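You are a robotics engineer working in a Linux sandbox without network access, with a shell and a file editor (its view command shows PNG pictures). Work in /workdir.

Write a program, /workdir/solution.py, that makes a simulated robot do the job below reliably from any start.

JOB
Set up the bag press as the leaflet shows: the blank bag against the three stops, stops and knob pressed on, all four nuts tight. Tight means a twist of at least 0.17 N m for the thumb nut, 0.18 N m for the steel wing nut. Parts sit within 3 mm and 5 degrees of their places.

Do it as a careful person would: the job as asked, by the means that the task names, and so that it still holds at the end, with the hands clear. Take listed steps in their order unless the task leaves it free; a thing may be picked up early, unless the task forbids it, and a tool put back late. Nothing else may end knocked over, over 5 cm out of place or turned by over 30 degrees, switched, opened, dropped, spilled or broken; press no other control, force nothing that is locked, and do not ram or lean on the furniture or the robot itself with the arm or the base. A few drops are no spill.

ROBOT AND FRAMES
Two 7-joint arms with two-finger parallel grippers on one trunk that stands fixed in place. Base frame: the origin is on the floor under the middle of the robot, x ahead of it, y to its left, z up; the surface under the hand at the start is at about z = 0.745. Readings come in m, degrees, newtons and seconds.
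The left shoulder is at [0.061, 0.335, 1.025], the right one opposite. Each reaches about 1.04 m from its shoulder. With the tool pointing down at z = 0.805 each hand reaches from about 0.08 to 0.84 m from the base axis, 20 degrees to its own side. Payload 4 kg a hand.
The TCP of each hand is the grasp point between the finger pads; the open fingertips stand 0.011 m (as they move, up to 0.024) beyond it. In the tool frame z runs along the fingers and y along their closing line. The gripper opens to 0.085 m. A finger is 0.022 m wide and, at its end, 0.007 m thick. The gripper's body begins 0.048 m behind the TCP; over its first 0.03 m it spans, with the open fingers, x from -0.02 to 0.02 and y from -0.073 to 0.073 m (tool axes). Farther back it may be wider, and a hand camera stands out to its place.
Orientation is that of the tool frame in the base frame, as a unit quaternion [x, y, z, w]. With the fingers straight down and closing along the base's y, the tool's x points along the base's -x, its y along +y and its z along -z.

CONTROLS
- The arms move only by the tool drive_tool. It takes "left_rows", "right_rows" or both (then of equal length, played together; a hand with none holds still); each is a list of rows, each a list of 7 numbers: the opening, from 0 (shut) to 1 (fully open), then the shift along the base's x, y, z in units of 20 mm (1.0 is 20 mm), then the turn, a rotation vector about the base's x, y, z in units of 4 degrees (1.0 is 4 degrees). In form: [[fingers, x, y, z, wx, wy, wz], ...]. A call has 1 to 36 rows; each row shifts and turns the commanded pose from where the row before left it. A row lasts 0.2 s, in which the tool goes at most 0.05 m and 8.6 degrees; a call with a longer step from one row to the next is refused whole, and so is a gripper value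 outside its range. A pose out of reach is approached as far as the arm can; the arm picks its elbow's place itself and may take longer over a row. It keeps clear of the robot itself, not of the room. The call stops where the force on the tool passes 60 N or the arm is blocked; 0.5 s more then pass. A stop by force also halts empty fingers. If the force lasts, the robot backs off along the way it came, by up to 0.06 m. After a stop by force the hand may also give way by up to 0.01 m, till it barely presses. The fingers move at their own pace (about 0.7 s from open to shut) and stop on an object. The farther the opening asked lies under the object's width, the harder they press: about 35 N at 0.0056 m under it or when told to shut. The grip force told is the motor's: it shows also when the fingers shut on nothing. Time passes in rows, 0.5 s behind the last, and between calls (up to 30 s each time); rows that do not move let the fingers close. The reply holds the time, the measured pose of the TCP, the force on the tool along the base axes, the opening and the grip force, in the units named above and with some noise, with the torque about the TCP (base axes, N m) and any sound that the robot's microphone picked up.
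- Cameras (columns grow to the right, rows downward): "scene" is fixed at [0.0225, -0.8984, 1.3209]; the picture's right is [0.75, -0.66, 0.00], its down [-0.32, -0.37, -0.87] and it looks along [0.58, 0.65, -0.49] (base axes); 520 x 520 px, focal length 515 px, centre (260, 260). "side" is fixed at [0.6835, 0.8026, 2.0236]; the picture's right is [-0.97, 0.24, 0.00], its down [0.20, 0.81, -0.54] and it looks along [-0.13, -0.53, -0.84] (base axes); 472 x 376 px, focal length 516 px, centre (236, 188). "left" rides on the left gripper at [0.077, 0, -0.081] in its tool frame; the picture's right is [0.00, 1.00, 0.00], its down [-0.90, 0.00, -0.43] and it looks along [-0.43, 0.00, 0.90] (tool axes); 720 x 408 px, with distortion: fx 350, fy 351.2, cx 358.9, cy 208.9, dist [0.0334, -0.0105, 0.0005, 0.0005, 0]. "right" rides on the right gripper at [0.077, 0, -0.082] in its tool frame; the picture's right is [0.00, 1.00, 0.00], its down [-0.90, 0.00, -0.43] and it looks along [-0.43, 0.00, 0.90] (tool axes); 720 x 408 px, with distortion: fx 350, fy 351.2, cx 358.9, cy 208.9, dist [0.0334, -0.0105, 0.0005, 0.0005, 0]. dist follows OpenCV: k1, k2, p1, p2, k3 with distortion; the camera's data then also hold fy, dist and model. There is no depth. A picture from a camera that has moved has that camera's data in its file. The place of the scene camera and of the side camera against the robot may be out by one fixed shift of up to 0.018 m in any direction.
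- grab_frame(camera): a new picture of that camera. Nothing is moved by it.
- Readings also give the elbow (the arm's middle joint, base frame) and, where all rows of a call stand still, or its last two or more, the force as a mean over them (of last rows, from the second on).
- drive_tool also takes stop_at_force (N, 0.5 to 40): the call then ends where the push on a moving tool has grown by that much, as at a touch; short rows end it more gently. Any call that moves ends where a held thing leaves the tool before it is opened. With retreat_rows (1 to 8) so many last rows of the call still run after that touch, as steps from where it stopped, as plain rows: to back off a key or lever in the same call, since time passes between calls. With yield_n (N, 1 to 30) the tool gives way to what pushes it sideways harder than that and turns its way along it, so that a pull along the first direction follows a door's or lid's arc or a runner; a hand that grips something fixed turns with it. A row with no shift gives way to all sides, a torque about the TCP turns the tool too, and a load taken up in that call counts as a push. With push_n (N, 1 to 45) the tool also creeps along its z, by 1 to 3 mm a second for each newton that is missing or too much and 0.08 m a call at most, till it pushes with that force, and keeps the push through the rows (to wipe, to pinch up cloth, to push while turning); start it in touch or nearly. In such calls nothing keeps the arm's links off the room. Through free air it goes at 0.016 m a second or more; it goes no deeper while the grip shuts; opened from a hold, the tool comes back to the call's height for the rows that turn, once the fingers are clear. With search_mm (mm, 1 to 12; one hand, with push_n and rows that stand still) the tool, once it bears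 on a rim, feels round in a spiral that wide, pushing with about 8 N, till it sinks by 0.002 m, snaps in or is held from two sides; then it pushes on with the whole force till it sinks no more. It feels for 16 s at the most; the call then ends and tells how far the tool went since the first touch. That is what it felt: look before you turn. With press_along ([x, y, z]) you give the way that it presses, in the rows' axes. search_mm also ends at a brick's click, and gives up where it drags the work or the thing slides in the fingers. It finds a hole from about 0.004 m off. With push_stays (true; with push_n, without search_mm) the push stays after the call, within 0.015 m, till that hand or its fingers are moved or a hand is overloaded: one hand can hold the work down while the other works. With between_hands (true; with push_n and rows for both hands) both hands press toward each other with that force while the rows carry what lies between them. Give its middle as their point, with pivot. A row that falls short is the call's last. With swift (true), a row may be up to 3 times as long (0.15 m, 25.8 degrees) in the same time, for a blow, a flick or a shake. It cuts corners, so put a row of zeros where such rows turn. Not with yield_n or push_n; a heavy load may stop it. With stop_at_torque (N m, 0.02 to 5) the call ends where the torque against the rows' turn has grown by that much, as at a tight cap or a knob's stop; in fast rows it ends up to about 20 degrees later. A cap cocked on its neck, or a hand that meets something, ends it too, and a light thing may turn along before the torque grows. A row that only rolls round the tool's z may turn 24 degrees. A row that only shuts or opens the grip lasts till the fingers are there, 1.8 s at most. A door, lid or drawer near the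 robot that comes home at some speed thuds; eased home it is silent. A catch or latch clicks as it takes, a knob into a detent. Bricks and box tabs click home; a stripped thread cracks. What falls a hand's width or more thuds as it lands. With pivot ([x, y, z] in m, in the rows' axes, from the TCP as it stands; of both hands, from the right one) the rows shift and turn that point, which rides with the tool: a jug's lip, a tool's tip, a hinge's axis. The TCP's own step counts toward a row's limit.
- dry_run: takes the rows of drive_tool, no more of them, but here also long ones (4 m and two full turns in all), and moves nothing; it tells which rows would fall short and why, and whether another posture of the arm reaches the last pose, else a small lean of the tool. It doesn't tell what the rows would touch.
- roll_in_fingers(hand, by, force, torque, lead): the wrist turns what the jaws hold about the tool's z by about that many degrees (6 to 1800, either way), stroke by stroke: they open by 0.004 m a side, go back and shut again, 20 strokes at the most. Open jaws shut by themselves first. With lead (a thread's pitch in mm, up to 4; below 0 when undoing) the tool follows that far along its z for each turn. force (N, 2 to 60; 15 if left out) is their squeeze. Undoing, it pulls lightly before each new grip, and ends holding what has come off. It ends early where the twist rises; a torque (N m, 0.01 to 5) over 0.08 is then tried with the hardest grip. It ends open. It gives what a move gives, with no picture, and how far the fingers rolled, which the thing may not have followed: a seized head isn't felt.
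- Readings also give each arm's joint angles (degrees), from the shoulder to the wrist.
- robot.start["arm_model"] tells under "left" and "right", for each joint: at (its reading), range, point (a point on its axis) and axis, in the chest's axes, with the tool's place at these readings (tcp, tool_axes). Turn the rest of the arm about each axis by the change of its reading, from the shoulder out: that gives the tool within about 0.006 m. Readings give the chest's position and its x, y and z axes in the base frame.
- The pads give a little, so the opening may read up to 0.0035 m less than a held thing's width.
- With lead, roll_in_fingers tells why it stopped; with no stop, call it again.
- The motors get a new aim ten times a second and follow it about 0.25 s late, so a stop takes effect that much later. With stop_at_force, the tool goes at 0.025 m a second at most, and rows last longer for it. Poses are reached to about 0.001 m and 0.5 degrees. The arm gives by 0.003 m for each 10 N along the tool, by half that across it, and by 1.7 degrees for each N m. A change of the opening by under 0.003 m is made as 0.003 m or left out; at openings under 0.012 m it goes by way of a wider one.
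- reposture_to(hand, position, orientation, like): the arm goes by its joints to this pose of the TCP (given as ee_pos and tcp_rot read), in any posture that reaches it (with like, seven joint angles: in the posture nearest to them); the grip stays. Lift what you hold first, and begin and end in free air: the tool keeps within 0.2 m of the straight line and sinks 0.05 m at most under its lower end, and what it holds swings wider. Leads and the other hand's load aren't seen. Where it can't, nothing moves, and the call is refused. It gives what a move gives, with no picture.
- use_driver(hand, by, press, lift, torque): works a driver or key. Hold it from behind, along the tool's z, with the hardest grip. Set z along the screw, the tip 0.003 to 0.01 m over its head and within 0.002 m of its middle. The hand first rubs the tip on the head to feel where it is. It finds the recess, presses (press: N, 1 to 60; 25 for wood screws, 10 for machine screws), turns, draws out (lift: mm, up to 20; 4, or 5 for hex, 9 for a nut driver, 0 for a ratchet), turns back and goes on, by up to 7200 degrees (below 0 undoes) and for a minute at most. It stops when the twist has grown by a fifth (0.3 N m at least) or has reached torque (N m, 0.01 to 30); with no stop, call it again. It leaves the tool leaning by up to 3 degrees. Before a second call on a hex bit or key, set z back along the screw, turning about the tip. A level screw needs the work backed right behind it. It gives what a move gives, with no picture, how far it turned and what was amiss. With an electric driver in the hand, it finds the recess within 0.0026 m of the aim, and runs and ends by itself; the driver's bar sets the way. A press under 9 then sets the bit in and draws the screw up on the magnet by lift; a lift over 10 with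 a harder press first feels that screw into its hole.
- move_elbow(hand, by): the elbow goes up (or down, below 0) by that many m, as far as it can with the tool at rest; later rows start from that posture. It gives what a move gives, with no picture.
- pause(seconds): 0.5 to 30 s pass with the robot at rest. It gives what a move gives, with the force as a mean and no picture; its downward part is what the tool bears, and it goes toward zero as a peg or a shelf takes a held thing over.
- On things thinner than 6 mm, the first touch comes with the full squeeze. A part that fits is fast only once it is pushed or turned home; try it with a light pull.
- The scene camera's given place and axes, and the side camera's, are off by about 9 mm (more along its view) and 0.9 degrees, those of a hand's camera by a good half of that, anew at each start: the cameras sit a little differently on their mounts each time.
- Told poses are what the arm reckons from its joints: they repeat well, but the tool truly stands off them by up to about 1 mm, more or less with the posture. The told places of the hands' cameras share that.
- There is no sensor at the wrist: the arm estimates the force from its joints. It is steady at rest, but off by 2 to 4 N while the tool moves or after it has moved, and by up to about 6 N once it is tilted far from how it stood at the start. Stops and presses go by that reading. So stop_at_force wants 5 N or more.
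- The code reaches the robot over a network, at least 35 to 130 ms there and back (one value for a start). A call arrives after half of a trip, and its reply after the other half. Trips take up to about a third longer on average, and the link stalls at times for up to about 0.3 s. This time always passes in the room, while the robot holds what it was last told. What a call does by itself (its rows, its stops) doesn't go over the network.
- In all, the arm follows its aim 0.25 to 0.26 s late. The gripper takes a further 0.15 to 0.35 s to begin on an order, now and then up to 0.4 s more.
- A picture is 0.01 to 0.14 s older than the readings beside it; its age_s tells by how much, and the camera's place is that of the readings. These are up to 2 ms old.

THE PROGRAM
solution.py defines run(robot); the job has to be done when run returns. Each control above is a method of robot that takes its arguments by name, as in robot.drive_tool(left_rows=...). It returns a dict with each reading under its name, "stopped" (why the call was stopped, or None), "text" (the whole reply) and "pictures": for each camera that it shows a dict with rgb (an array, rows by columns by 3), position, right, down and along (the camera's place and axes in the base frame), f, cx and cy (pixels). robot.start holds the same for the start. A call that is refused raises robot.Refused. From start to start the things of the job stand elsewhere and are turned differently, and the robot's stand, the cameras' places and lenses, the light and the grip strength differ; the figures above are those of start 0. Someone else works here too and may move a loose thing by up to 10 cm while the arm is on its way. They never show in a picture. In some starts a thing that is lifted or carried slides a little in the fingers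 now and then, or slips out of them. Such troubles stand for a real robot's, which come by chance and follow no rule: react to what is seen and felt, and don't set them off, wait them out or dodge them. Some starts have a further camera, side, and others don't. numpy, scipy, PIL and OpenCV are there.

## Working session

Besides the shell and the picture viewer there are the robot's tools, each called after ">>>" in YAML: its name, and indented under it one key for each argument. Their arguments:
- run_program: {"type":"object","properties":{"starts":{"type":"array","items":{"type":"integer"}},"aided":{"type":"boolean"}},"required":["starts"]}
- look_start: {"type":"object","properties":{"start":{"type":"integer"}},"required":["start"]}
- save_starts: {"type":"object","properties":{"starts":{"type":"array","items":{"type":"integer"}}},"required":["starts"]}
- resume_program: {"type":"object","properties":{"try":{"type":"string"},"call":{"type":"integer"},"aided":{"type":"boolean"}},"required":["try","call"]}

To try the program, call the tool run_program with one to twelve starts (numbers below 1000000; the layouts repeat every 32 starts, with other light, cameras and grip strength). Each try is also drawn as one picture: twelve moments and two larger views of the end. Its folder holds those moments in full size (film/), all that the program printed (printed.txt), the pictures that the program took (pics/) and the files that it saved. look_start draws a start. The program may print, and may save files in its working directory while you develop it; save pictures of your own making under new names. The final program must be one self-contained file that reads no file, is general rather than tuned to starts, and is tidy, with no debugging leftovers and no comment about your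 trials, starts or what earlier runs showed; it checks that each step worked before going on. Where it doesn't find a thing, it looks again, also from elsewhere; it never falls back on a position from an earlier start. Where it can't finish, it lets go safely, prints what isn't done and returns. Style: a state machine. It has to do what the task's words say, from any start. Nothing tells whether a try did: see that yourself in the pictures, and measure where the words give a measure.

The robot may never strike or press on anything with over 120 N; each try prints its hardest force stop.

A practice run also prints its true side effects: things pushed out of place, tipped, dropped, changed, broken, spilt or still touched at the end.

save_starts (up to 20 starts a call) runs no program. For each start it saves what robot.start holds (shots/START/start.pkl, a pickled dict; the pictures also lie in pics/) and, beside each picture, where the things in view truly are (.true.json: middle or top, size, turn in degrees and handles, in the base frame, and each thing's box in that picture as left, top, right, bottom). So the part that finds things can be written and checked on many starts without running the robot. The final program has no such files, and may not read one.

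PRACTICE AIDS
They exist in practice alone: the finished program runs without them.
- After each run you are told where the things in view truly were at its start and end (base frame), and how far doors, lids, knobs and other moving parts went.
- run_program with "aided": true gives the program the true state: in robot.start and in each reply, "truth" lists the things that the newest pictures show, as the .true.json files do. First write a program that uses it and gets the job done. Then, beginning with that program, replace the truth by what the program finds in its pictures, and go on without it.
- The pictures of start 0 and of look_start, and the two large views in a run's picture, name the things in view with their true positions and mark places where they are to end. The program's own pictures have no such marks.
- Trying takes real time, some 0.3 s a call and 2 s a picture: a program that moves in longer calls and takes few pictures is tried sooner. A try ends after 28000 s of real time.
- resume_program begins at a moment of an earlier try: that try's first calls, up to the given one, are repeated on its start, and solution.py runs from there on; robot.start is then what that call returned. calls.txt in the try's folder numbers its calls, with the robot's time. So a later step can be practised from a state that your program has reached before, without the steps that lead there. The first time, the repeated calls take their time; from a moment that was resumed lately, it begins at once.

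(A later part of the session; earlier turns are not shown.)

```bash
cd /workdir && cat src/d_calib.py src/e_find.py
```

```text
# ---------------------------------------------------------------- calibrating a hand camera

class Chart:
    """A level patch of the room, seen from straight above: rows run along x, columns along y."""

    def __init__(self, low, high, z, cell):
        self.low, self.high, self.z, self.cell = np.array(low[:2], float), np.array(high[:2], float), z, cell
        self.shape = tuple(np.ceil((self.high - self.low) / cell).astype(int))

    def points(self, cells):
        """From (column, row) to the room."""
        cells = np.asarray(cells, float)
        return np.concatenate([self.low + cells[..., ::-1] * self.cell, np.full(cells.shape[:-1] + (1,), self.z)], -1)

    def grid(self):
        return self.points(np.stack(np.meshgrid(np.arange(self.shape[1]), np.arange(self.shape[0])), -1))

    def pixels(self, view):
        """Each cell's place in the picture, and whether the picture shows it."""
        coarse = view.project(self.points(np.stack(np.meshgrid(*(np.arange(0, n + 8, 8) for n in self.shape[::-1])), -1)))
        columns, rows = np.meshgrid(*(np.arange(n, dtype=np.float32) / 8 for n in self.shape[::-1]))
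        pixels = cv2.remap(coarse.astype(np.float32), columns, rows, cv2.INTER_LINEAR)
        return pixels, (view.sample(pixels, view.open_area) > 0) & view.within(pixels)

    def draw(self, view):
        pixels, covered = self.pixels(view)
        return view.sample(pixels, view.rgb), covered


def colour_cast(colours):
    """The tint of pixels that are mostly grey in truth."""
    return np.median((colours + 6) / (colours + 6).mean(1, keepdims=True), 0)


def mount_by_pads(arm, pictures, shifts):
    """The camera's mount as the open finger pads tell it; they alone stay sharp in the mean picture."""
    mean = dict(pictures[0], rgb=np.mean([p["rgb"] for p in pictures], 0),
                position=np.zeros(3), right=X, down=Y, along=Z)
    views, shape = [View(mean)], pad_shape(round(arm.opening / MM, 1))
    expected = (arm.told_camera @ arm.mount).inv
    tries = [fit(views, shape, expected.shifted(np.array(shift) * (MM, MM, 1.5 * MM)), (8, 8, 12, 0.01, 0.01, 0.01), (12, 8, 5, 3, 2, 2))
             for shift in itertools.product(shifts, repeat=3)]
    pads = max(tries, key=lambda pose: edge_score(views, shape, pose))
    return arm.told_camera.inv @ pads.inv, edge_score(views, shape, pads)


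def feature_tracks(views, level):
    """Spots that show in several pictures: for each sighting its picture, its spot and its pixel."""
    found = []
    for view in views:
        reach = view.on_level([(0, 0), (719, 0), (160, 300), (560, 300)], level)
        chart = Chart(np.maximum(reach.min(0), view.pose.p - 0.35), np.minimum(reach.max(0), view.pose.p + 0.35), level, 0.7 * MM)
        image, covered = chart.draw(view)
        inner = cv2.erode(covered.astype(np.uint8), np.ones((15, 15), np.uint8))
        keys, looks = cv2.SIFT_create(1200, contrastThreshold=0.008).detectAndCompute(cv2.cvtColor(image, cv2.COLOR_RGB2GRAY), inner)
        keep = [i for i, key in enumerate(keys) if 2.5 < key.size < 20]
        found.append((chart.points(np.reshape([keys[i].pt for i in keep], (-1, 2))), looks[keep] if keep else np.zeros((0, 128))))
    links = []
    starts = np.cumsum([0] + [len(places) for places, _ in found])
    for (i, (places, looks)), (j, (others, other_looks)) in itertools.combinations(enumerate(found), 2):
        if min(len(places), len(others)) > 1:
            unlike = cdist(looks, other_looks) + 1e4 * (cdist(places, others) > 0.02)
            best, second = np.partition(unlike, 1, axis=1)[:, :2].T
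            links += [(starts[i] + a, starts[j] + unlike[a].argmin()) for a in np.flatnonzero((best < 170) & (best < 0.7 * second))]
    links = np.reshape(links, (-1, 2)).astype(int)
    graph = sparse.coo_matrix((np.ones(len(links)), links.T), shape=(starts[-1],) * 2)
    spot = connected_components(graph, directed=False)[1]
    picture = np.repeat(np.arange(len(views)), np.diff(starts))
    count = np.bincount(spot)
    distinct = np.bincount(np.unique(np.c_[spot, picture], axis=0)[:, 0])
    keep = ((count > 1) & (count == distinct))[spot]
    places = np.vstack([places for places, _ in found])
    return picture[keep], np.unique(spot[keep], return_inverse=True)[1], places[keep]


def adjust_mount(views, mount, pivot):
    """Bundle adjustment: turns the mount about the pivot (camera's frame) till the pictures agree on level surfaces."""
    picture, spot, places = feature_tracks(views, MAT_LEVEL)
    if len(spot) < 30:
        return mount
    seen = np.vstack([v.normalised(v.project(places[picture == i])) for i, v in enumerate(views) if (picture == i).any()])
    origins = np.array([(v.told @ mount).p for v in views])[picture]
    rotations = np.array([(v.told @ mount).R for v in views])[picture]
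    spots = np.stack([np.bincount(spot, places[:, k]) for k in range(3)], 1) / np.bincount(spot)[:, None]
    first_spot = 3 + 6 * len(views)
    columns = np.c_[np.tile(np.arange(3), (len(spot), 1)), 3 + 6 * picture[:, None] + np.arange(6),
                    first_spot + 3 * spot[:, None] + np.arange(3)]
    heights = first_spot + 2 + 3 * np.arange(len(spots))
    spread = np.r_[[0.007] * 3, np.tile([0.4 * MM] * 3 + [0.0006] * 3, len(views)), np.full(spots.size, 0.02)]

    def misses(u):
        local = np.einsum("nij,ni->nj", rotations, spots[spot] + u[:, 9:] - origins - u[:, 3:6])
        local = Rotation.from_rotvec(-u[:, :3]).apply(Rotation.from_rotvec(-u[:, 6:9]).apply(local) - pivot) + pivot
        return ((local[:, :2] / local[:, 2:] - seen) * views[0].focal).ravel()

    x = np.zeros(len(spread))
    for scale in (10, 6, 4, 2, 1, 0.7, 0.5, 0.5, 0.5):
        miss = misses(x[columns])
        slopes = np.stack([(misses(x[columns] + 1e-6 * e) - miss) / 1e-6 for e in np.eye(12)], 1)
        J = sparse.csr_matrix((slopes.ravel(), (np.repeat(np.arange(len(miss)), 12), np.repeat(columns, 2, 0).ravel())),
                              (len(miss), len(x)))
        error = np.linalg.norm(miss.reshape(-1, 2), axis=1)
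        weight = np.repeat(1 / (1 + (error / scale) ** 2) ** 2, 2) / 0.3 ** 2
        stiffness, strayed = spread ** -2.0, x.copy()
        if scale <= 2:
            above = (spots[:, 2] + x[heights])[:, None] - (BENCH_LEVEL, MAT_LEVEL, PLATE_LEVEL)
            strayed[heights] = above[np.arange(len(above)), np.abs(above).argmin(1)]
            stiffness[heights] += (MM * (1 + (strayed[heights] / (2.5 * MM * scale)) ** 2)) ** -2
        x -= spsolve((J.T @ sparse.diags(weight) @ J + sparse.diags(stiffness)).tocsc(), J.T @ (weight * miss) + stiffness * strayed)
    return mount @ Pose().turned(Rotation.from_rotvec(x[:3]).as_matrix(), pivot)


def calibrate(arm, pictures):
    """Finds where the camera truly sits on the hand; tells whether the pads were made out."""
    for shifts in ((-10, -5, 0, 5, 10), (-3, 0, 3), (-6, -1.5, 1.5, 6)):
        arm.mount, score = mount_by_pads(arm, pictures, shifts)
        if score > 0.7:
            break
    pivot = (arm.told_camera @ arm.mount).inv(np.zeros(3))
    arm.mount = adjust_mount([arm.view(p) for p in pictures], arm.mount, pivot)
    arm.mount, score = mount_by_pads(arm, pictures, [0])
    return score > 0.4


# ---------------------------------------------------------------- finding large things by their outlines

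def slope_field(image, covered):
    """Edge strength from 0 to 1, with twice the edge's direction as its phase."""
    image = np.log(image.astype(np.float32) + 20)
    square = -((cv2.Sobel(image, -1, 0, 1, scale=0.25) + 1j * cv2.Sobel(image, -1, 1, 0, scale=0.25)) ** 2).mean(2)
    return square / (np.abs(square) + (2 * EDGE_CONTRAST) ** 2) * cv2.erode(covered.astype(np.float32), np.ones((3, 3)))


def edge_field(views, chart):
    """The slope field over the chart, averaged over the views."""
    total, count = np.zeros(chart.shape, np.complex64), np.zeros(chart.shape, np.float32)
    fine = Chart(chart.low, chart.high, chart.z, chart.cell / 2)
    for view in views:
        pixels, covered = fine.pixels(view)
        field = slope_field(view.sample(pixels), covered)
        real, imaginary, weight = (cv2.GaussianBlur(a.astype(np.float32), (0, 0), 1)[::2, ::2] for a in (field.real, field.imag, covered))
        total += real + 1j * imaginary
        count += weight
    return total / (count + 0.3)


def outline_candidates(views, shape, resting, height, area, yaws, count):
    """Poses within the area at which the shape's edges at this height coincide with edges in the pictures."""
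    points, tangents = resting(shape.points), shape.tangents @ resting.R.T
    rim = (np.abs(points[:, 2] - height) < 2.5 * MM) & (np.abs(tangents[:, 2]) < 0.2) & ~shape.smooth
    points, tangents = (a[rim, 0] + 1j * a[rim, 1] for a in (points, tangents))
    lengthwise = (tangents ** 2 * np.mean(tangents ** 2).conj()).real >= 0
    weights = np.where(lengthwise, lengthwise.sum(), (~lengthwise).sum()) ** -0.8
    border = int(np.abs(points).max() / area.cell) + 2
    chart = Chart(area.low - border * area.cell, area.high + border * area.cell, area.z + height, area.cell)
    size = [fft.next_fast_len(n) for n in chart.shape]
    spectrum = fft.fft2(edge_field(views, chart), size)
    best, best_yaw = np.zeros(area.shape, np.float32), np.zeros(area.shape)
    for yaw in yaws:
        spin = np.exp(1j * np.radians(yaw))
        cells = points * spin / chart.cell
        template = np.zeros(size, np.complex64)
        np.add.at(template, (np.round(cells.real).astype(int), np.round(cells.imag).astype(int)), weights * (tangents * spin) ** 2)
        match = fft.ifft2(spectrum * fft.fft2(template).conj()).real[border:border + area.shape[0], border:border + area.shape[1]]
        best_yaw[match > best] = yaw
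        best = np.maximum(best, match)
    return [placed(*area.grid[row, column], best_yaw[row, column]) @ resting for row, column in peaks(best, 3, 0)[:count]]


def colour_peak(views, tone, chart, size):
    """The middle of the square of this size that shows most of the colour."""
    total, count = np.zeros(chart.shape, np.float32), np.full(chart.shape, 1e-3, np.float32)
    for view in views:
        pixels, covered = chart.pixels(view)
        total += view.sample(pixels, view.likeness(tone)) * covered
        count += covered
    share = cv2.blur(total / count, (round(size / chart.cell),) * 2, borderType=cv2.BORDER_CONSTANT)
    return chart.grid[np.unravel_index(share.argmax(), share.shape)]


def peaks(image, apart, least):
    """(row, column) of the local maxima, the highest first."""
    found = np.argwhere((image == cv2.dilate(image, np.ones((2 * apart + 1,) * 2, np.uint8))) & (image > least))
    return found[np.argsort(-image[tuple(found.T)])]


# ---------------------------------------------------------------- rating a supposed thing

def facing(view, shape, pose, points, normals):
    """Which of the shape's surface points the view shows well."""
    eye = pose.inv(view.pose.p)
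    shown = (unit(eye - points) * normals).sum(1) > 0.3
    shown[shown] = view.sees(pose(points[shown])) & ~shape.hides(points[shown], eye)
    return shown


def colour_score(views, kind, pose):
    """The share of the thing's visible surface that has its colour."""
    likeness = [np.zeros(1)]
    for view in views:
        for tone, points, normals in kind.spots:
            shown = facing(view, kind.shape, pose, points, normals)
            if shown.any():
                likeness.append(view.sample(view.project(pose(points[shown]))[None], view.likeness(tone))[0])
    return np.concatenate(likeness).mean()


def hole_score(views, shape, pose):
    """From 1 where the holes that should show do so, to -1 where they don't."""
    votes = []
    for view in views:
        for centre, normal, radius in shape.marks:
            if facing(view, shape, pose, centre[None], normal[None])[0]:
                u = unit(np.cross(normal, (0.6, 0.7, 0.4)))
                ring = np.array([turn(normal, a) @ u for a in range(0, 360, 45)]) * radius
                inner, outer = view.sample(view.project(pose(centre + [0.45 * ring, 1.55 * ring]))).sum(2) + 30
                votes.append(2 * ramp(np.median(outer) / inner.mean(), 1.05, 1.35) - 1)
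    return sum(votes) / (len(votes) + 1)


def sighting(views, kind, pose):
    """A supposed thing, rated by how well the pictures bear it out: about 1 where it truly is."""
    good, total = edge_support(views, kind.shape, pose)
    thing = Thing(kind, pose, good / (total + 3) + 0.4 * colour_score(views, kind, pose) + 0.15 * hole_score(views, kind.shape, pose))
    thing.evidence = good
    return thing


# ---------------------------------------------------------------- finding small things by their colour

def colour_patches(views, chart, tones):
    """Places where a patch of a small part's colour, size and crispness shows: (tone, place), the clearest first."""
    blur = lambda image, size: cv2.GaussianBlur(image, (0, 0), size / chart.cell)
    total, count = np.zeros((len(tones) + 1,) + chart.shape, np.float32), np.full(chart.shape, 1e-3, np.float32)
    for view in views:
        pixels, covered = chart.pixels(view)
        slope = slope_field(view.sample(pixels), covered)
        crispness = blur(np.abs(slope), 9 * MM) - np.hypot(blur(slope.real, 9 * MM), blur(slope.imag, 9 * MM))
        weight = blur(covered.astype(np.float32), 5 * MM) ** 4 * covered * (0.25 / np.linalg.norm(chart.grid - view.pose.p, axis=2)) ** 4
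        total += np.array([crispness] + [view.sample(pixels, view.likeness(tone)) for tone in tones]) * weight
        count += weight
    crispness, *likenesses = total / count
    found = []
    for tone, likeness in zip(tones, likenesses):
        strength = (blur(likeness, 7 * MM) - blur(likeness, 25 * MM)) * ramp(crispness, 0.05, 0.25)
        found += [(strength[row, column], tone, chart.grid[row, column])
                  for row, column in peaks(strength, round(0.012 / chart.cell), 0.07)]
    return [(tone, place) for _, tone, place in sorted(found, key=lambda patch: -patch[0])]


def nearest_views(views, place, count):
    """The nearest few views that show the place and its surroundings."""
    around = place + box(-15, 15, -15, 15, 0, 10) * MM
    showing = [view for view in views if view.sees(around).mean() > 0.8]
    return sorted(showing, key=lambda view: np.linalg.norm(view.pose.p - place))[:count]


def clearest_views(views, shape, pose, count):
    """The few views that show most of the shape from nearest."""
    points = pose(shape.points[::max(1, len(shape.points) // 60)])
    shares = np.array([view.sees(points).mean() for view in views])
    merits = shares / [np.linalg.norm(view.pose.p - pose(shape.centre)) for view in views]
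    return [views[i] for i in np.argsort(-merits)[:count] if shares[i] > 0.15]


def silhouette_guesses(views, kind, place, restings):
    """For each way of resting, the turns and places at which the thing best covers its colour in the first view."""
    view = views[0]
    middle = view.project(place)
    half = int(view.focal[0] * (kind.shape.radius + 4 * MM) / ((place - view.pose.p) @ view.pose.R[:, 2]) * 1.2)
    roam = max(8, half // 2)
    origin = np.round(middle).astype(int) - half
    likeness = cv2.getRectSubPix((view.likeness(kind.tone) - 0.4) * view.open_area, (2 * (half + roam) + 1,) * 2, tuple(origin + half + 0.0))
    guesses = []
    for resting in restings:
        period = 360 // sum(angle_between(same.R @ resting.R[2], resting.R[2]) < 1 for same in kind.same)
        tries = []
        for yaw in range(0, period, 15):
            pose = placed(*place[:2], 0, yaw) @ resting
            mask = view.silhouette(kind.shape, pose, origin, 2 * half + 1)
            _, cover, _, corner = cv2.minMaxLoc(cv2.matchTemplate(likeness, mask, cv2.TM_CCORR))
            centre = pose(kind.shape.centre)
            moved = view.on_level(view.project(centre) + corner - roam, centre[2])[0]
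            tries.append((cover, pose.shifted(moved - centre)))
        covers = np.array([cover for cover, _ in tries])
        local = np.flatnonzero((covers >= np.roll(covers, 1)) & (covers >= np.roll(covers, -1)))
        guesses += [tries[i] for i in sorted(local, key=lambda i: -covers[i])[:4]]
    return sorted(guesses, key=lambda guess: -guess[0])
```

```bash
cd /workdir && cat src/f_world.py
```

```text
# ---------------------------------------------------------------- what is known of the bench

RESTING, FREE = (6, 6, 0.8, 0.7, 0.7, 15), (6, 6, 5, 15, 15, 15)
DOUBTFUL, SURE = 0.6, 0.85
BENCH, BAG_CORNER = (-570, 570, -215, 380), (-480, -180, 20, 290)
STANDING = Pose((0, 0, 0.061), turn(X, 93))
PINS_OF = {PLATE: PLATE_PINS, BAR: BAR_PINS, SCREEN: SCREEN_PINS}


def best(things):
    return max(things, key=lambda thing: thing.rating, default=None)


def nearest_resting(kind, pose):
    """The resting that is most like this pose, and the thing's own direction that points up in it."""
    ways = [(resting, same.R.T @ resting.R[2]) for resting in kind.restings for same in kind.same]
    return min(ways, key=lambda way: angle_between(way[1], pose.R[2]))


@functools.cache
def pins_near(base, x, y):
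    """The shape of the base's pins round this spot (m), or None."""
    pins = [pin for pin in PINS_OF[base] if np.hypot(*(pin[:, :2].mean(0) * MM - (x, y))) < 0.02]
    return Shape(pins, step=0.7) if pins else None


class World:
    """The things found so far, each where it was last seen."""

    def __init__(self):
        self.things, self.hunches = [], []
        self.plate = self.mat = None

    def all(self, *kinds):
        return [thing for thing in self.things if thing.kind in kinds]

    def one(self, kind):
        return self.plate if kind is PLATE else self.all(kind)[0]

    def loose(self, kind):
        return [thing for thing in self.all(kind) if not thing.seated]

    def others(self, *things):
        return [thing for thing in self.things if thing not in things]

    def forget(self, *things):
        self.things = self.others(*things)

    def without(self, *things):
        world = copy.copy(self)
        world.forget(*things)
        return world

    def missing(self, kind):
        return len(self.all(kind)) < kind.count

    def area(self, x0, x1, y0, y1, z, cell):
        """A chart of this part of the bench, given in mm in the plate's frame."""
        corners = self.plate.pose(box(x0, x1, y0, y1, 0, 0) * MM)
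        return Chart(corners.min(0), corners.max(0), z, cell)

    def ground(self, points, *but):
        """The height of the bench, the mat, the plate or the screen under the points."""
        level = np.full(len(points), BENCH_LEVEL)
        for surface in (self.mat, self.plate):
            inside = (np.abs(surface.pose.inv(points)[:, :2]) < surface.shape.corners[:, :2].max(0)).all(1)
            level[inside] = surface.pose.p[2]
        for screen in self.all(SCREEN):
            if screen not in but and screen.pose.tilt < 5:
                beyond_mesh = (np.abs(screen.pose.inv(points)[:, :2]) - (0.08, 0.075)).max(1)
                level = np.where(beyond_mesh < 0.02, screen.pose.p[2] + 0.02 * (beyond_mesh > 0), level)
        return level

    def levels(self, place, reach):
        """The heights on which a thing near this place may lie."""
        return sorted(set(self.ground(place + lathe([(0, 0), (reach, 0)], sides=8))))

    def dress(self, views, *but):
        """The views, knowing of all things but these."""
        for view in views:
            view.surfaces = [surface for surface in (self.mat, self.plate) if surface]
        return [view.among(self.others(*but)) for view in views]

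    def overlap(self, thing, *but):
        """The share of the thing that would lie inside other things."""
        points = thing.pose(thing.shape.points)
        inside = points[:, 2] < self.ground(points, thing, *but) - 4 * MM
        for other in self.others(thing, *but):
            if np.linalg.norm(other.place - thing.place) < other.shape.radius + thing.shape.radius:
                inside |= other.shape.contains(other.pose.inv(points), -0.5 * MM)
        return inside.mean()

    def clearance(self, boxes, pose, *but, enough=0.02):
        """How far these boxes stay from the ground and from all things but these."""
        corners, back = pose(box_corners(boxes)), pose.inv
        gap = min(enough, (corners[:, 2] - self.ground(corners, *self.all(SCREEN))).min())
        things = [self.plate] + self.others(*but)
        roughly = box_gaps(back([thing.place for thing in things]), boxes) - [thing.shape.radius for thing in things]
        for thing in itertools.compress(things, roughly < gap):
            gap = min(gap, box_gaps((back @ thing.pose)(thing.shape.points), boxes).min(),
                      thing.shape.gaps(thing.pose.inv(corners)).min())
        return gap

    def has_room(self, thing, pose):
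        """Whether the thing could stand here, on one level and clear of all else."""
        return (np.ptp(self.ground(pose(thing.shape.corners), thing)) < MM
                and self.clearance(thing.shape.boxes, pose.raised(0.02), thing) > 6 * MM
                and self.overlap(Thing(thing.kind, pose), thing) == 0)

    def free_spots(self, thing, wishes):
        """For each wished place, a level spot near it with room for the thing."""
        chart = self.area(*BENCH, 0, 5 * MM)
        level = self.ground(chart.grid.reshape(-1, 3), *self.all(SCREEN)).reshape(chart.shape).astype(np.float32)
        free = ((cv2.dilate(level, None) == cv2.erode(level, None)) & (level > MAT_LEVEL - MM)).astype(np.uint8)
        for other in self.others(thing):
            for piece in other.shape.pieces:
                cells = (other.pose(piece)[:, :2] - chart.low) / chart.cell
                cv2.fillConvexPoly(free, cv2.convexHull(np.round(cells[:, ::-1]).astype(np.int32)), 0)
        room = cv2.distanceTransform(free, cv2.DIST_L2, 3) * chart.cell - min(thing.shape.radius, 0.05)
        costs = [np.linalg.norm(chart.grid[..., :2] - wish[:2], axis=2) / 0.1 + 3 * ramp(room, 0.06, 0.01) + 9 * (room < 0.01)
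                 for wish in wishes]
        cells = {np.unravel_index(cost.argmin(), chart.shape) for cost in costs}
        return [np.r_[chart.grid[cell][:2], level[cell]] for cell in sorted(cells)]

    # ------------------------------------------------------------ small parts

    def likeliest(self, sightings):
        """The sightings in order: first the one that is best borne out, explains most, and lies as things do."""
        most = max(thing.evidence for thing in sightings) + 1

        def likelihood(thing):
            resting, up = nearest_resting(thing.kind, thing.pose)
            on_a_step = len(self.levels(thing.place, thing.shape.radius)) > 1
            propped = ramp(angle_between(up, thing.pose.R[2]), 2, 6) * (0.03 if on_a_step else 0.1)
            return (thing.rating + 0.3 * np.log((thing.evidence + 1) / most) + 0.08 * (resting is thing.kind.restings[0])
                    - propped - self.overlap(thing))

        return sorted(sightings, key=likelihood, reverse=True)

    def settle(self, thing, eye):
        """Slides the thing along the line of sight till it touches the ground; pictures tell its distance least well."""
        up = nearest_resting(thing.kind, thing.pose)[1]
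        if angle_between(up, thing.pose.R[2]) < 4 and thing.kind in SMALL_KINDS:
            thing.pose = thing.pose.turned(Rotation.align_vectors([Z], [thing.pose.R @ up])[0].as_matrix(), thing.place)
        points = thing.pose(thing.shape.points)
        gaps = [(points[:, 2] - self.ground(points + shift, thing)).min() for shift in lathe([(0, 0), (2 * MM, 0)], sides=4)]
        gap, sight = min(gaps, key=abs), unit(eye - thing.place)
        if abs(gap) < 5 * MM:
            thing.pose = thing.pose.shifted(-gap * sight / sight[2])

    def identify(self, views, kinds, place, thorough=False, hints=()):
        """The small part of one of these kinds that best explains what shows at this place."""
        views = nearest_views(views, place, 3)
        if not views:
            return None
        levels = self.levels(place, 0.015)

        def guesses(ways, count):
            ranked = {kind: silhouette_guesses(views, kind, place, ways(kind)) for kind in kinds}
            most = max(found[0][0] for found in ranked.values())
            return [(kind, pose) for kind in kinds for cover, pose in ranked[kind][:count] if cover >= min(0.6 * most, most)]

        found = [sighting(views, kind, fit(views[:2], kind.shape, pose, RESTING, (5, 3, 2)))
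                 for kind, pose in guesses(lambda kind: [way.raised(z) for way in kind.restings for z in levels], 14)]
        found += [sighting(views, thing.kind, fit(views, thing.shape, thing.pose, RESTING)) for thing in hints]
        found = self.likeliest(found)[:4]
        if len(views) > 1 and found[0].rating > 0.4:
            found += [sighting(views, thing.kind, fit(views, thing.shape, thing.pose, FREE, (5, 4, 3, 2, 2))) for thing in found]
            if thorough and best(found).rating < 1:
                found += [sighting(views, kind, fit(views, kind.shape, pose, FREE, (8, 6, 4, 3, 2, 2)))
                          for kind, pose in guesses(lambda kind: [way.raised(levels[0]) for way in kind.leanings], 40)]
        return self.likeliest(found)[0]

    def spot_small_parts(self, views, kinds, anywhere=False, patience=12):
        """Adds the missing parts of these kinds that the views clearly show; unclear patches become hunches."""
        flat = self.all(BAG, SCREEN) if anywhere else []
        chart, tried = self.area(*BENCH, MAT_LEVEL + 8 * MM, 1.5 * MM), []
        for tone, place in colour_patches(self.dress(views, *flat), chart, sorted({kind.tone for kind in kinds})):
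            alike = lookalikes(tone)
            taken = any(np.linalg.norm((thing.place - place)[:2]) < thing.shape.radius for thing in self.all(*SMALL_KINDS))
            again = any(alike == kinds_tried and np.linalg.norm(place - there) < 0.012 for kinds_tried, there in tried)
            printed = not anywhere and any((np.abs(screen.pose.inv(place)[:2]) < 0.1).all() for screen in self.all(SCREEN))
            if taken or again or printed or not patience or not any(self.missing(kind) for kind in alike if kind in kinds):
                continue
            tried.append((alike, place))
            place = np.r_[place[:2], self.ground(place[None])[0] + 8 * MM]
            thing = self.identify(self.dress(views, *flat), alike, place)
            if not (thing and self.admit(thing, SURE)):
                self.hunches.append((thing.rating - 0.05 * len(self.hunches) if thing else 0.0, alike, place))
                patience -= 1

    def admit(self, thing, least):
        """Adds a sighting that is good enough; if there are then too many of its kind, the worst one goes."""
        if thing.rating < least or self.overlap(thing) > 0.2:
            return False
        self.things.append(thing)
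        self.forget(*sorted(self.all(thing.kind), key=lambda other: (other.seated, other.rating))[:-thing.kind.count])
        return True

    # ------------------------------------------------------------ large things

    def sight(self, views, kind, pose, slack):
        """A sighting of a large thing near this pose."""
        near = clearest_views(self.dress(views), kind.shape, pose, 4 if kind.shape.radius < 0.2 else len(views))
        return sighting(near, kind, fit(near, kind.shape, pose, slack, (8, 5, 3, 2, 2)))

    def sight_large(self, views, kind, restings, area, yaws, count=5):
        """Sightings of a large thing that rests in one of these ways within the area."""
        found = []
        for resting in restings:
            points = resting(kind.shape.points)
            lengths = np.array([np.sum(np.abs(points[:, 2] - z) < 2 * MM) for z in points[:, 2]])
            height = points[lengths > 0.5 * lengths.max(), 2].max()
            middle = resting.inv(points[np.abs(points[:, 2] - height) < 2 * MM].mean(0))
            for pose in outline_candidates(self.dress(views), kind.shape, resting, height, area, yaws, count):
                for flip in (0, 180) if np.ptp(yaws) > 150 and kind is not SCREEN else (0,):
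                    found.append(self.sight(views, kind, pose.turned(turn(Z, flip), pose(middle)), (8, 8, 0.3, 0.7, 0.7, 3)))
        return found

    def pin_score(self, views, screen, pose):
        """How well the views show the screen's pin where this pose puts it."""
        pin = pins_near(SCREEN, *SCREEN_PINS[0][:, :2].mean(0) * MM)
        views = clearest_views(self.dress(views, screen), pin, pose, 4)
        return edge_score(views, pin, fit(views, pin, pose, (1, 1, 0.3, 0.01, 0.01, 0.01), (3, 2)))

    def spot_large(self, views, kind, area=BENCH, all_ways=False, hints=()):
        """Adds this large loose thing if the views show it within the area."""
        restings = kind.restings if all_ways or kind is SQUEEGEE else kind.restings[:1]
        yaws = range(0, 180, 2 if kind.shape.radius > 0.1 else 4)
        chart = self.area(*area, MAT_LEVEL, 2.5 * MM)
        if kind is BAG:
            yaw = round(self.plate.pose.yaw)
            found = self.sight_large(views, BAG, [STANDING], chart, range(yaw - 30, yaw + 31, 2))
            found += [self.sight(views, BAG, best(found).pose @ placed(x * MM), RESTING) for x in (-24, -12, 12, 24)]
        else:
            found = self.sight_large([view.among([self.plate]) for view in views], kind, restings, chart, yaws)
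        if all_ways:
            found += self.sight_large(views, kind, restings, self.area(-150, 150, -150, 150, PLATE_LEVEL, 2.5 * MM), yaws)
        found += [self.sight(views, kind, pose, slack) for pose in hints for slack in (RESTING, FREE)]
        thing = best(thing for thing in found if self.overlap(thing) < 0.15)
        if not thing or thing.rating < DOUBTFUL + 0.1 * (kind is BAR):
            return None
        if kind is SCREEN:
            thing.pose = max((thing.pose @ way for way in TWO_WAYS), key=lambda pose: self.pin_score(views, thing, pose))
        if kind is BAG and thing.pose.tilt > 60:
            self.things.append(Thing(BAG_STAND, placed(*thing.pose((0, -0.05, 0))[:2], MAT_LEVEL, thing.pose.yaw)))
        self.things.append(thing)
        return thing

    def spot_again(self, views, thing):
        """Looks for the thing at its last place; it is forgotten, and what is seen there is added and returned."""
        self.forget(thing, *self.all(BAG_STAND) * (thing.kind is BAG and thing.pose.tilt > 60))
        if thing.kind not in SMALL_KINDS:
            x, y, _ = self.plate.pose.inv(thing.place) / MM
            return self.spot_large(views, thing.kind, (x - 120, x + 120, y - 120, y + 120), thing.troubles > 0, [thing.pose])
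        return self.spot_at(views, lookalikes(thing.kind.tone), thing.place, [thing])

    def spot_at(self, views, kinds, place, hints=()):
        """Adds the small part that close views show at this place, and returns it."""
        thing = self.identify(self.dress(views), kinds, place, True, hints)
        if thing:
            self.settle(thing, np.mean([view.pose.p for view in views], 0))
        return thing if thing and self.admit(thing, SURE) else None

    def spot_plate(self, views):
        """Finds the plate roughly; till the mat and the leaflet are found, all the room behind it counts as taken."""
        middle = colour_peak(views, "green", Chart((0.1, -0.6), (1.1, 0.6), PLATE_LEVEL, 6 * MM), 0.29)
        plate = best(self.sight_large(views, PLATE, [placed(z=PLATE_THICKNESS)],
                                      Chart(middle - 0.05, middle + 0.05, MAT_LEVEL, 3 * MM), range(-120, -59, 2)))
        if plate and plate.rating > DOUBTFUL:
            self.plate = Thing(PLATE, placed(*plate.pose.p[:2], PLATE_LEVEL, plate.pose.yaw))
            self.mat = Thing(MAT, self.plate.pose.raised(-PLATE_THICKNESS))
            self.things = [Thing(EASEL, self.mat.pose @ placed(x, 0.17)) for x in (-0.05, 0.05)]

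    def spot_fixtures(self, views):
        """Finds the plate exactly, the mat under it and the leaflet's easel behind it."""
        self.things = []
        self.plate.pose = fit(views, PLATE_SHAPE, self.plate.pose, (15, 15, 0.05, 0.005, 0.005, 2), (14, 8, 5, 3, 2, 2))
        self.plate.pose = placed(*self.plate.pose.p[:2], PLATE_LEVEL, self.plate.pose.yaw)
        yaw = round(self.plate.pose.yaw)
        mat = best(self.sight_large(views, MAT, [placed(z=MAT_THICKNESS)],
                                    self.area(-200, 200, -150, 200, BENCH_LEVEL, 3 * MM), range(yaw - 6, yaw + 7), 3))
        self.mat.pose = placed(*mat.pose.p[:2], MAT_LEVEL, mat.pose.yaw)
        starts = [self.plate.pose @ placed(x * MM, y * MM, -PLATE_THICKNESS) for x in range(-200, 201, 20) for y in range(170, 300, 25)]
        near = clearest_views(views, LEAFLET_SHAPE, starts[len(starts) // 2], 4)
        leaflet = best(sighting(near, LEAFLET, fit(near, LEAFLET_SHAPE, start, (20, 20, 1, 0.3, 0.3, 4), (14, 8, 4))) for start in starts)
        self.things = [Thing(PINS, self.plate.pose), Thing(EASEL, leaflet.pose)]
        return min(mat.rating, leaflet.rating) > DOUBTFUL

    def spot_loose_things(self, views, kinds, all_ways=False):
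        """Adds what is missing of these kinds, the large ones first."""
        for kind in kinds:
            if kind not in SMALL_KINDS and self.missing(kind):
                self.spot_large(views, kind, BAG_CORNER if kind is BAG and not all_ways else BENCH, all_ways)
        if any(self.missing(kind) for kind in kinds if kind in SMALL_KINDS):
            self.spot_small_parts(views, [kind for kind in kinds if kind in SMALL_KINDS], all_ways)
```

```bash
cd /workdir && cat src/g_plan.py
```

```text
# ---------------------------------------------------------------- planning ways and looks

SIGHT = np.array([-np.sin(np.radians(19)), 0, np.cos(np.radians(19))])


def route(world, arm, goal, load=None):
    """Waypoints from the arm's aim to the goal that keep the hand and its load clear of everything, or None."""
    hand = hand_boxes(max(arm.opening, arm.asked_opening), min(arm.opening, arm.asked_opening))

    def clearance(pose):
        if load is None:
            return world.clearance(hand, pose)
        return min(world.clearance(hand, pose, load), world.clearance(load.shape.boxes, pose @ load.in_hand, load))

    def above(pose, z, back):
        p = np.r_[pose.p[:2] + back * unit(arm.shoulder + 0.3 * X - pose.p)[:2], max(z, pose.p[2])]
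        return Pose(p, pose.R)

    start = arm.aim
    ends = [(end.p, clearance(end)) for end in (start, goal)]
    ways = [[goal]] + [[above(start, z, back), above(goal, z, back), goal]
                       for z in (0.87, 0.91, 0.96, 1.02, 1.08) for back in (0, 0.06, 0.15)]
    for way in ways:
        poses = [pose for pose, _ in arm.course(way, 0.015, 6)]
        spans = arm.posture(np.array([pose.p for pose in poses]), np.array([pose.R for pose in poses]))[0]
        if 0.25 < spans.min() and spans.max() < 0.73 and all(
                clearance(pose) >= min(0.018, *(gap - MM + 0.2 * np.linalg.norm(pose.p - p) for p, gap in ends)) for pose in poses):
            return way
    return None


def viewpoint(world, arm, target, span, yaw=None, *but):
    """A pose of the tool from which its camera sees the target from about this far, with about this yaw, or None."""
    options = []
    for new_yaw, tip, more in itertools.product(range(-180, 180, 15), (-10, 0, 10, 20), (0, 0.04, 0.1)):
        for away in (0, 12, 24, 36):
            outward = np.cross(unit((target - arm.shoulder) * (1, 1, 0)), Z)
            R = turn(outward, away) @ turn(Z, new_yaw) @ turn(Y, -tip) @ DOWN
            turned = abs(wrap(new_yaw - (arm.yaw if yaw is None else yaw))) / (150 if yaw is None else 20)
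            options.append((target - R @ (CAMERA_PLACE + (span + more) * SIGHT), R, turned + abs(tip) / 30 + away / 15 + more / 0.04))
    p, R, cost = map(np.array, zip(*options))
    cost += arm.strain(p, R)
    around = target + box(-12, 12, -12, 12, 0, 5) * MM
    for i in np.argsort(cost)[:min(400, np.isfinite(cost).sum())]:
        pose = Pose(p[i], R[i])
        if world.clearance(hand_boxes(FULL_OPENING), pose, enough=0.03) >= 0.025 and not any(
                thing.shape.hides(thing.pose.inv(around), thing.pose.inv(pose(CAMERA_PLACE))).any()
                for thing in world.others(*but) if thing.shape.radius > 0.05 and thing.shape.gaps(thing.pose.inv([target]))[0] > 0.02):
            return pose
    return None


# ---------------------------------------------------------------- planning grasps

PLAY = 5 * MM
HOVER = 0.05
# Ways to open the fingers round a thing, the roomiest first: play on each side, shift along the closing line, and a cost.
GAPES = [(PLAY, 0, 0), (3 * MM, 0, 0.7), (3.5 * MM, 2 * MM, 1.5), (3.5 * MM, -2 * MM, 1.5)]


def footing(kind, grasps, pose, level, easy_lean):
    """By grasp and by the thing's symmetry: what the tool's lean costs; infinite where the hand would meet this level."""
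    p, R = grasps.at([pose @ same for same in kind.same])
    lean = np.degrees(np.arccos(np.clip(-R[..., 2, 2], -1, 1)))
    cost = np.where((lean < 2.6 * easy_lean) & (np.abs(R[..., 2, 1]) < 0.5), (lean / easy_lean) ** 2, np.inf)
    for width in np.unique(grasps.width):
        chosen = np.isfinite(cost) & (grasps.width == width)[:, None]
        heights = p[chosen][:, 2:] + R[chosen][:, 2] @ box_corners(hand_boxes(width + 2 * PLAY, width)).T - level
        cost[chosen] += np.where((heights[:, :48].min(1) > 1.4 * MM) & (heights[:, 48:].min(1) > 8 * MM), 0, np.inf)
    return cost


def way_out(tool):
    """The direction nearest to upward in which the fingers can leave what lies between them."""
    return unit(Z - tool.R[:, 1] * tool.R[2, 1])


def roomiest_gape(world, tool, width, *but):
    """How the fingers can open at this pose and leave it: (play, shift, cost), with an infinite cost if they cannot."""
    for play, shift, cost in GAPES:
        boxes, pose = hand_boxes(width + 2 * play, width), tool.shifted(shift * tool.R[:, 1])
        body = world.clearance(boxes[6:], pose, *but) - 4 * MM
        if body < -2 * MM:
            break
        gap = min(body, world.clearance(boxes[:6], pose, *but))
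        if gap > 0.7 * MM:
            gap = min(gap, *(world.clearance(boxes, pose.shifted(rise * way_out(pose)), *but) for rise in (0.012, 0.03)))
        if gap > 0.7 * MM:
            return play, shift, cost + ramp(gap, 4 * MM, MM)
    return 0.0, 0.0, np.inf


def steadiness(kind, resting):
    """How steadily the thing stands like this: the width of its foot against its height."""
    corners = resting(kind.shape.corners)
    foot = corners[corners[:, 2] < 0.3 * MM, :2]
    return min(np.ptp(foot @ turn(Z, yaw)[:2, 0]) for yaw in range(0, 180, 10)) / corners[:, 2].max()


class End:
    """One end of a transfer: what each grasp costs an arm with the thing at this pose."""

    def __init__(self, world, arm, thing, grasps, pose, cost, rise=HOVER):
        self.world, self.arm, self.thing, self.grasps = world, arm, thing, grasps
        self.poses = [pose @ same for same in thing.kind.same]
        self.cost, self.gapes = cost.copy(), {}
        rows, columns = np.nonzero(np.isfinite(cost))
        rotations = np.array([pose.R for pose in self.poses])[columns]
        p = np.array([pose.p for pose in self.poses])[columns] + np.einsum("nij,nj->ni", rotations, grasps.p[rows])
        R = rotations @ grasps.R[rows]
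        self.cost[rows, columns] += np.maximum(arm.strain(p, R), arm.strain(p + rise * Z, R))

    def best(self, grasp):
        """The thing's pose that suits the grasp best, with the fingers' play and shift there."""
        column = self.cost[grasp].argmin()
        return self.poses[column], *self.gapes[grasp, column]

    def check(self, grasp):
        """Charges the grasp for how near the hand comes to other things; tells whether that was known already."""
        column = self.cost[grasp].argmin()
        if (grasp, column) in self.gapes:
            return True
        tool = self.poses[column] @ self.grasps[grasp]
        *self.gapes[grasp, column], cost = roomiest_gape(self.world, tool, self.grasps.width[grasp], self.thing)
        self.cost[grasp, column] += cost
        return False


@dataclasses.dataclass
class Transfer:
    """How an arm takes a thing from one pose to another; `take` and `hold` are the tool's poses in the thing's frame."""
    arm: Arm
    start: Pose
    goal: Pose
    take: Pose
    hold: Pose
    width: float
    first_opening: float
    last_opening: float
    cost: float
    final: bool = True
    rough: bool = False


def grasp_costs(start, goal):
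    return start.grasps.cost + start.cost.min(1) + goal.cost.min(1)


def cheapest_transfer(start, goal, limit=np.inf):
    """The cheapest transfer between two ends of one arm, or None if there is none under the limit."""
    while True:
        total = grasp_costs(start, goal)
        grasp = total.argmin()
        if total[grasp] >= limit:
            return None
        if start.check(grasp) and goal.check(grasp):
            (first, play, shift), (last, last_play, last_shift) = start.best(grasp), goal.best(grasp)
            width = goal.grasps.width[grasp]
            return Transfer(start.arm, first, last, start.grasps[grasp] @ Pose(shift * Y), goal.grasps[grasp], width,
                            start.grasps.width[grasp] + 2 * play, width + 2 * (last_play - abs(last_shift)), total[grasp])


def turns_of(kind, resting, step):
    """The resting in all its distinct turns about the upright."""
    period = 360 // sum(angle_between(same.R @ resting.R[2], resting.R[2]) < 1 for same in kind.same)
    return [placed(yaw=yaw) @ resting for yaw in range(0, period, step)]


def detours(kind, footings, goal_footing, toll):
    """For each resting, about what it costs to reach the goal from it by setting the thing down at least once more."""
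    def between(a, b):
        return (kind.holds.cost + a.min(1) + b.min(1)).min()

    hops = np.array([[between(a, b) for b in footings] for a in footings]) + toll + 1
    onward = np.array([between(a, goal_footing) for a in footings])
    for _ in range(2):
        onward = np.minimum(onward, (hops + onward).min(1))
    return (hops + onward).min(1)


def plan_transfer(world, arms, thing, goal, entry, toll):
    """The next transfer on the thing's cheapest way to the goal; every setting down on the way costs the toll."""
    kind = thing.kind
    start_footing = footing(kind, kind.takes, thing.pose, thing.pose(thing.shape.corners)[:, 2].min(), 30)
    goal_footing = footing(kind, kind.holds, goal, PLATE_LEVEL, 15)
    starts = [End(world, arm, thing, kind.takes, thing.pose, start_footing + bias) for arm, bias in arms.items()]
    goals = [End(world, arm, thing, kind.holds, goal, goal_footing, entry + 0.02) for arm in arms]
    chosen, least = None, 30.0
    for start, end in zip(starts, goals):
        transfer = cheapest_transfer(start, end, least)
        if transfer:
            chosen, least = transfer, transfer.cost
    if least < toll + 1 or kind is BAG:
        return chosen

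    footings = [footing(kind, kind.holds, resting, 0, 30) + 1.5 * ramp(steadiness(kind, resting), 0.3, 0.05) for resting in kind.restings]
    rest_costs, options = detours(kind, footings, goal_footing, toll), []
    wishes = [thing.place, (0.5, 0)] + [arm.shoulder * 0.75 + 0.45 * X for arm in arms]
    for spot, (resting, stand, detour) in itertools.product(world.free_spots(thing, wishes), zip(kind.restings, footings, rest_costs)):
        if np.isfinite(start_footing.min(1) + stand.min(1)).any():
            for way in turns_of(kind, resting, 30):
                stages = [End(world, arm, thing, kind.holds, way.shifted(spot), stand) for arm in arms]
                onward = min(detour, *(grasp_costs(stage, end).min() for stage, end in zip(stages, goals)))
                options += [(grasp_costs(start, stage).min() + toll + onward, onward, start, stage, stages, detour)
                            for start, stage in zip(starts, stages)]
    for bound, onward, start, stage, stages, detour in sorted(options, key=lambda option: option[0])[:150]:
        if bound >= least - 0.2:
            break
        if world.has_room(thing, stage.poses[0]):
            transfer = cheapest_transfer(start, stage, least - toll - onward)
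            if transfer:
                limit = min(detour, least - toll - transfer.cost)
                nexts = [cheapest_transfer(a, b, limit) for a, b in zip(stages, goals)]
                total = transfer.cost + toll + min([detour] + [onward.cost for onward in nexts if onward])
                if total < least:
                    chosen, least, transfer.final = transfer, total, False
    return chosen


def rough_grips(thing):
    """All level closing lines across the thing, whatever its faces: (cost, the tool's pose, the width)."""
    points = thing.pose(thing.shape.points)
    low, high = points[:, 2].min(), points[:, 2].max()
    for yaw, lean, share, ahead in itertools.product(range(0, 360, 15), range(-45, 46, 15), (0.15, 0.35, 0.6), (-12, -6, 0, 6, 12)):
        R = turn(Z, yaw) @ turn(Y, lean) @ DOWN
        tips = np.r_[(thing.place + ahead * MM * turn(Z, yaw)[:, 0])[:2], low + share * (high - low) + 6 * MM * abs(R[2, 0])]
        local = (points - tips) @ R
        across = local[(np.abs(local[:, 0]) < 11 * MM) & (local[:, 2] < -MM), 1]
        if len(across) > 5 and np.ptp(across) < 0.07:
            width = np.ptp(across)
            tool = Pose(tips + R @ (0, across.min() + width / 2, -fingertip(width)), R)
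            yield abs(ahead) / 6 + 3 * share + abs(lean) / 30 + width / 0.02, tool, width


def plan_rough_transfer(world, arms, thing):
    """For a thing that no proper grasp reaches: a transfer that carries it, as it lies, to a freer spot; or None."""
    options = [(cost + bias + arm.strain(np.array([tool.p, tool.p + HOVER * Z]), np.array([tool.R] * 2)).max(), arm, tool, width)
               for cost, tool, width in rough_grips(thing) for arm, bias in arms.items()]
    foot = np.r_[thing.place[:2], thing.pose(thing.shape.corners)[:, 2].min()]
    spots = {arm: world.free_spots(thing, [arm.shoulder * 0.75 + 0.45 * X])[0] for arm in arms}
    for cost, arm, tool, width in sorted((option for option in options if option[0] < np.inf), key=lambda option: option[0]):
        if box_gaps(tool.inv(thing.pose(thing.shape.points)), hand_boxes(width + 2 * PLAY)).min() > 2 * MM:
            play, shift, extra = roomiest_gape(world, tool, width, thing)
            for yaw in (0, 45, -45, 90, -90) * bool(extra < np.inf):
                goal, hold = thing.pose.turned(turn(Z, yaw), foot).shifted(spots[arm] - foot), thing.pose.inv @ tool
                put = goal @ hold
                if arm.strain(put.p, put.R) < 2 and roomiest_gape(world, put, width, thing)[0] == PLAY:
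                    return Transfer(arm, thing.pose, goal, hold @ Pose(shift * Y), hold, width, width + 2 * play, width + 2 * PLAY,
                                    cost + extra, False, True)
    return None


def plan_putting_aside(world, arm, thing):
    """A pose in which the arm can set down the thing as it now holds it, or None."""
    options = []
    hand = hand_boxes(arm.opening + 2 * PLAY, arm.opening)
    for spot, resting, same, yaw in itertools.product(world.free_spots(thing, [thing.place, arm.shoulder * 0.75 + 0.45 * X]),
                                                      thing.kind.restings, thing.kind.same, range(0, 360, 30)):
        pose = placed(*spot, yaw) @ resting @ same
        tool = pose @ thing.in_hand.inv
        lean = angle_between(tool.R[:, 2], -Z)
        if lean < 70:
            options.append((lean / 20 + np.linalg.norm(spot - thing.place) / 0.2 + arm.strain(tool.p, tool.R), pose))
    for cost, pose in sorted(options, key=lambda option: option[0]):
        if np.isfinite(cost) and world.has_room(thing, pose) and world.clearance(hand, pose @ thing.in_hand.inv, thing) > 0.3 * MM:
            return pose
    return None


# ---------------------------------------------------------------- planning presses and strokes

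def fingertip_stance(world, arms, point, *but, reach=np.zeros(3)):
    """An arm and a pose at which its shut fingertips bear on the point from above and can go on by `reach`, or None."""
    options = []
    for (arm, bias), yaw, lean in itertools.product(arms.items(), range(0, 360, 15), (0, 12, -12, 22, -22, 32, -32, 42, -42)):
        R = turn(Z, yaw) @ turn(Y, lean) @ DOWN
        corner = np.array([6.35 * MM * np.sign(-R[2, 0]) * (lean != 0), 0, fingertip(0) - 4.65 * MM])
        p = point + 4.65 * MM * Z - R @ corner
        strain = arm.strain(np.array([p, p + reach, p + 0.03 * Z]), np.array([R] * 3)).max()
        options.append((bias + strain + (lean / 22) ** 2 + abs(wrap(yaw - arm.yaw)) / 360, arm, Pose(p, R)))
    for cost, arm, pose in sorted(options, key=lambda option: option[0]):
        if np.isfinite(cost) and all(world.clearance(hand_boxes(0), pose.shifted(shift + 4 * MM * Z), *but) > 3 * MM
                                     for shift in (0 * reach, reach)):
            return arm, pose
    return None


def hover_pose(world, arm, thing, tool, landmarks):
    """A pose near this one of the tool from which its camera sees most of the landmarks past the held thing."""
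    ahead = unit(tool.R[:, 0] * (1, 1, 0))
    hand, options = hand_boxes(arm.opening), [(0.0, tool)]
    for (back, aside), rise in itertools.product(((0.05, 0), (0.03, 0), (0, 0), (0.02, 0.07), (0.02, -0.07), (-0.04, 0.05), (-0.04, -0.05)),
                                                 (0, 0.03, 0.07)):
        pose = tool.shifted(-back * ahead + aside * np.cross(Z, ahead) + rise * Z)
        held, eye = pose @ thing.in_hand, pose(CAMERA_PLACE)
        if arm.strain(pose.p, pose.R) < np.inf and min(world.clearance(hand, pose, thing), world.clearance(thing.shape.boxes, held, thing)) > 0.01:
            sight = pose.inv(landmarks) - CAMERA_PLACE
            shown = (np.abs(np.degrees(np.arctan2(-sight[:, 0], sight[:, 2])) - 25) < 27) & (np.abs(sight[:, 1]) < 0.9 * sight[:, 2])
            for shape, at in ((thing.shape, held), (finger_shape(round(arm.opening / MM)), pose)):
                shown &= ~shape.hides(at.inv(landmarks), at.inv(eye), 3 * MM)
            options.append(((shown * unit(eye - landmarks)[:, 2] / np.linalg.norm(sight, axis=1)).sum(), pose))
    return max(options, key=lambda option: option[0])[1]


class Strokes:
    """The tool's poses round a nut, by their yaw; the lean either turns with the nut or stays toward the shoulder."""

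    def __init__(self, world, arm, nut, height, opening, lean, carried):
        self.arm, self.lean, self.carried = arm, lean, carried
        self.tips, self.reach = nut.pose.p + height * Z, fingertip(0.022)
        self.outward = unit((nut.pose.p - arm.shoulder) * (1, 1, 0))
        yaws = heading(self.outward) + np.arange(-160, 161, 10)
        poses = [self.at(yaw) for yaw in yaws]
        free = [arm.strain(pose.p, pose.R) < 2.6 and abs(arm.winding(pose, yaw)) < 166
                and world.clearance(hand_boxes(opening), pose, nut) > 2 * MM for pose, yaw in zip(poses, yaws)]
        runs = [[yaw for _, yaw in run] for ok, run in itertools.groupby(zip(free, yaws), key=lambda pair: pair[0]) if ok]
        run = max(runs, key=len, default=[0])
        self.last, self.first = run[0], run[-1]

    def at(self, yaw, rise=0.0):
        if self.carried:
            R = turn(Z, yaw) @ turn(Y, self.lean) @ DOWN
        else:
            R = turn(np.cross(self.outward, Z), self.lean) @ turn(Z, yaw) @ DOWN
        return Pose(self.tips + rise * Z - self.reach * R[:, 2], R)

    def sweep(self, start, end, rise, **options):
        """Turns the tool from one yaw to another."""
        step = 8 if self.carried and self.lean else 20
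        yaws = np.linspace(start, end, 2 + int(abs(end - start) / step))
        self.arm.move(self.at(start, rise)) if distance(self.arm.aim, self.at(start, rise)) > 0.2 * MM else None
        return self.arm.move(*[self.at(yaw, rise) for yaw in yaws[1:]], swing=step + 0.3, **options)


def plan_strokes(world, arms, nut, height, opening, carried):
    """The widest and least leaning strokes that an arm can make round the nut, or None."""
    leans = (0, -10, -16, -22, -28, 22) if carried else (0, 4, 8, 12, 16)
    enough = 60 if carried else 230
    options = []
    for (arm, bias), lean in itertools.product(arms.items(), leans):
        strokes = Strokes(world, arm, nut, height, opening, lean, carried)
        if strokes.first - strokes.last >= enough:
            options.append((bias + abs(lean) / 6 + 300 / (strokes.first - strokes.last), strokes))
    return min(options, key=lambda option: option[0], default=(0, None))[1]
```

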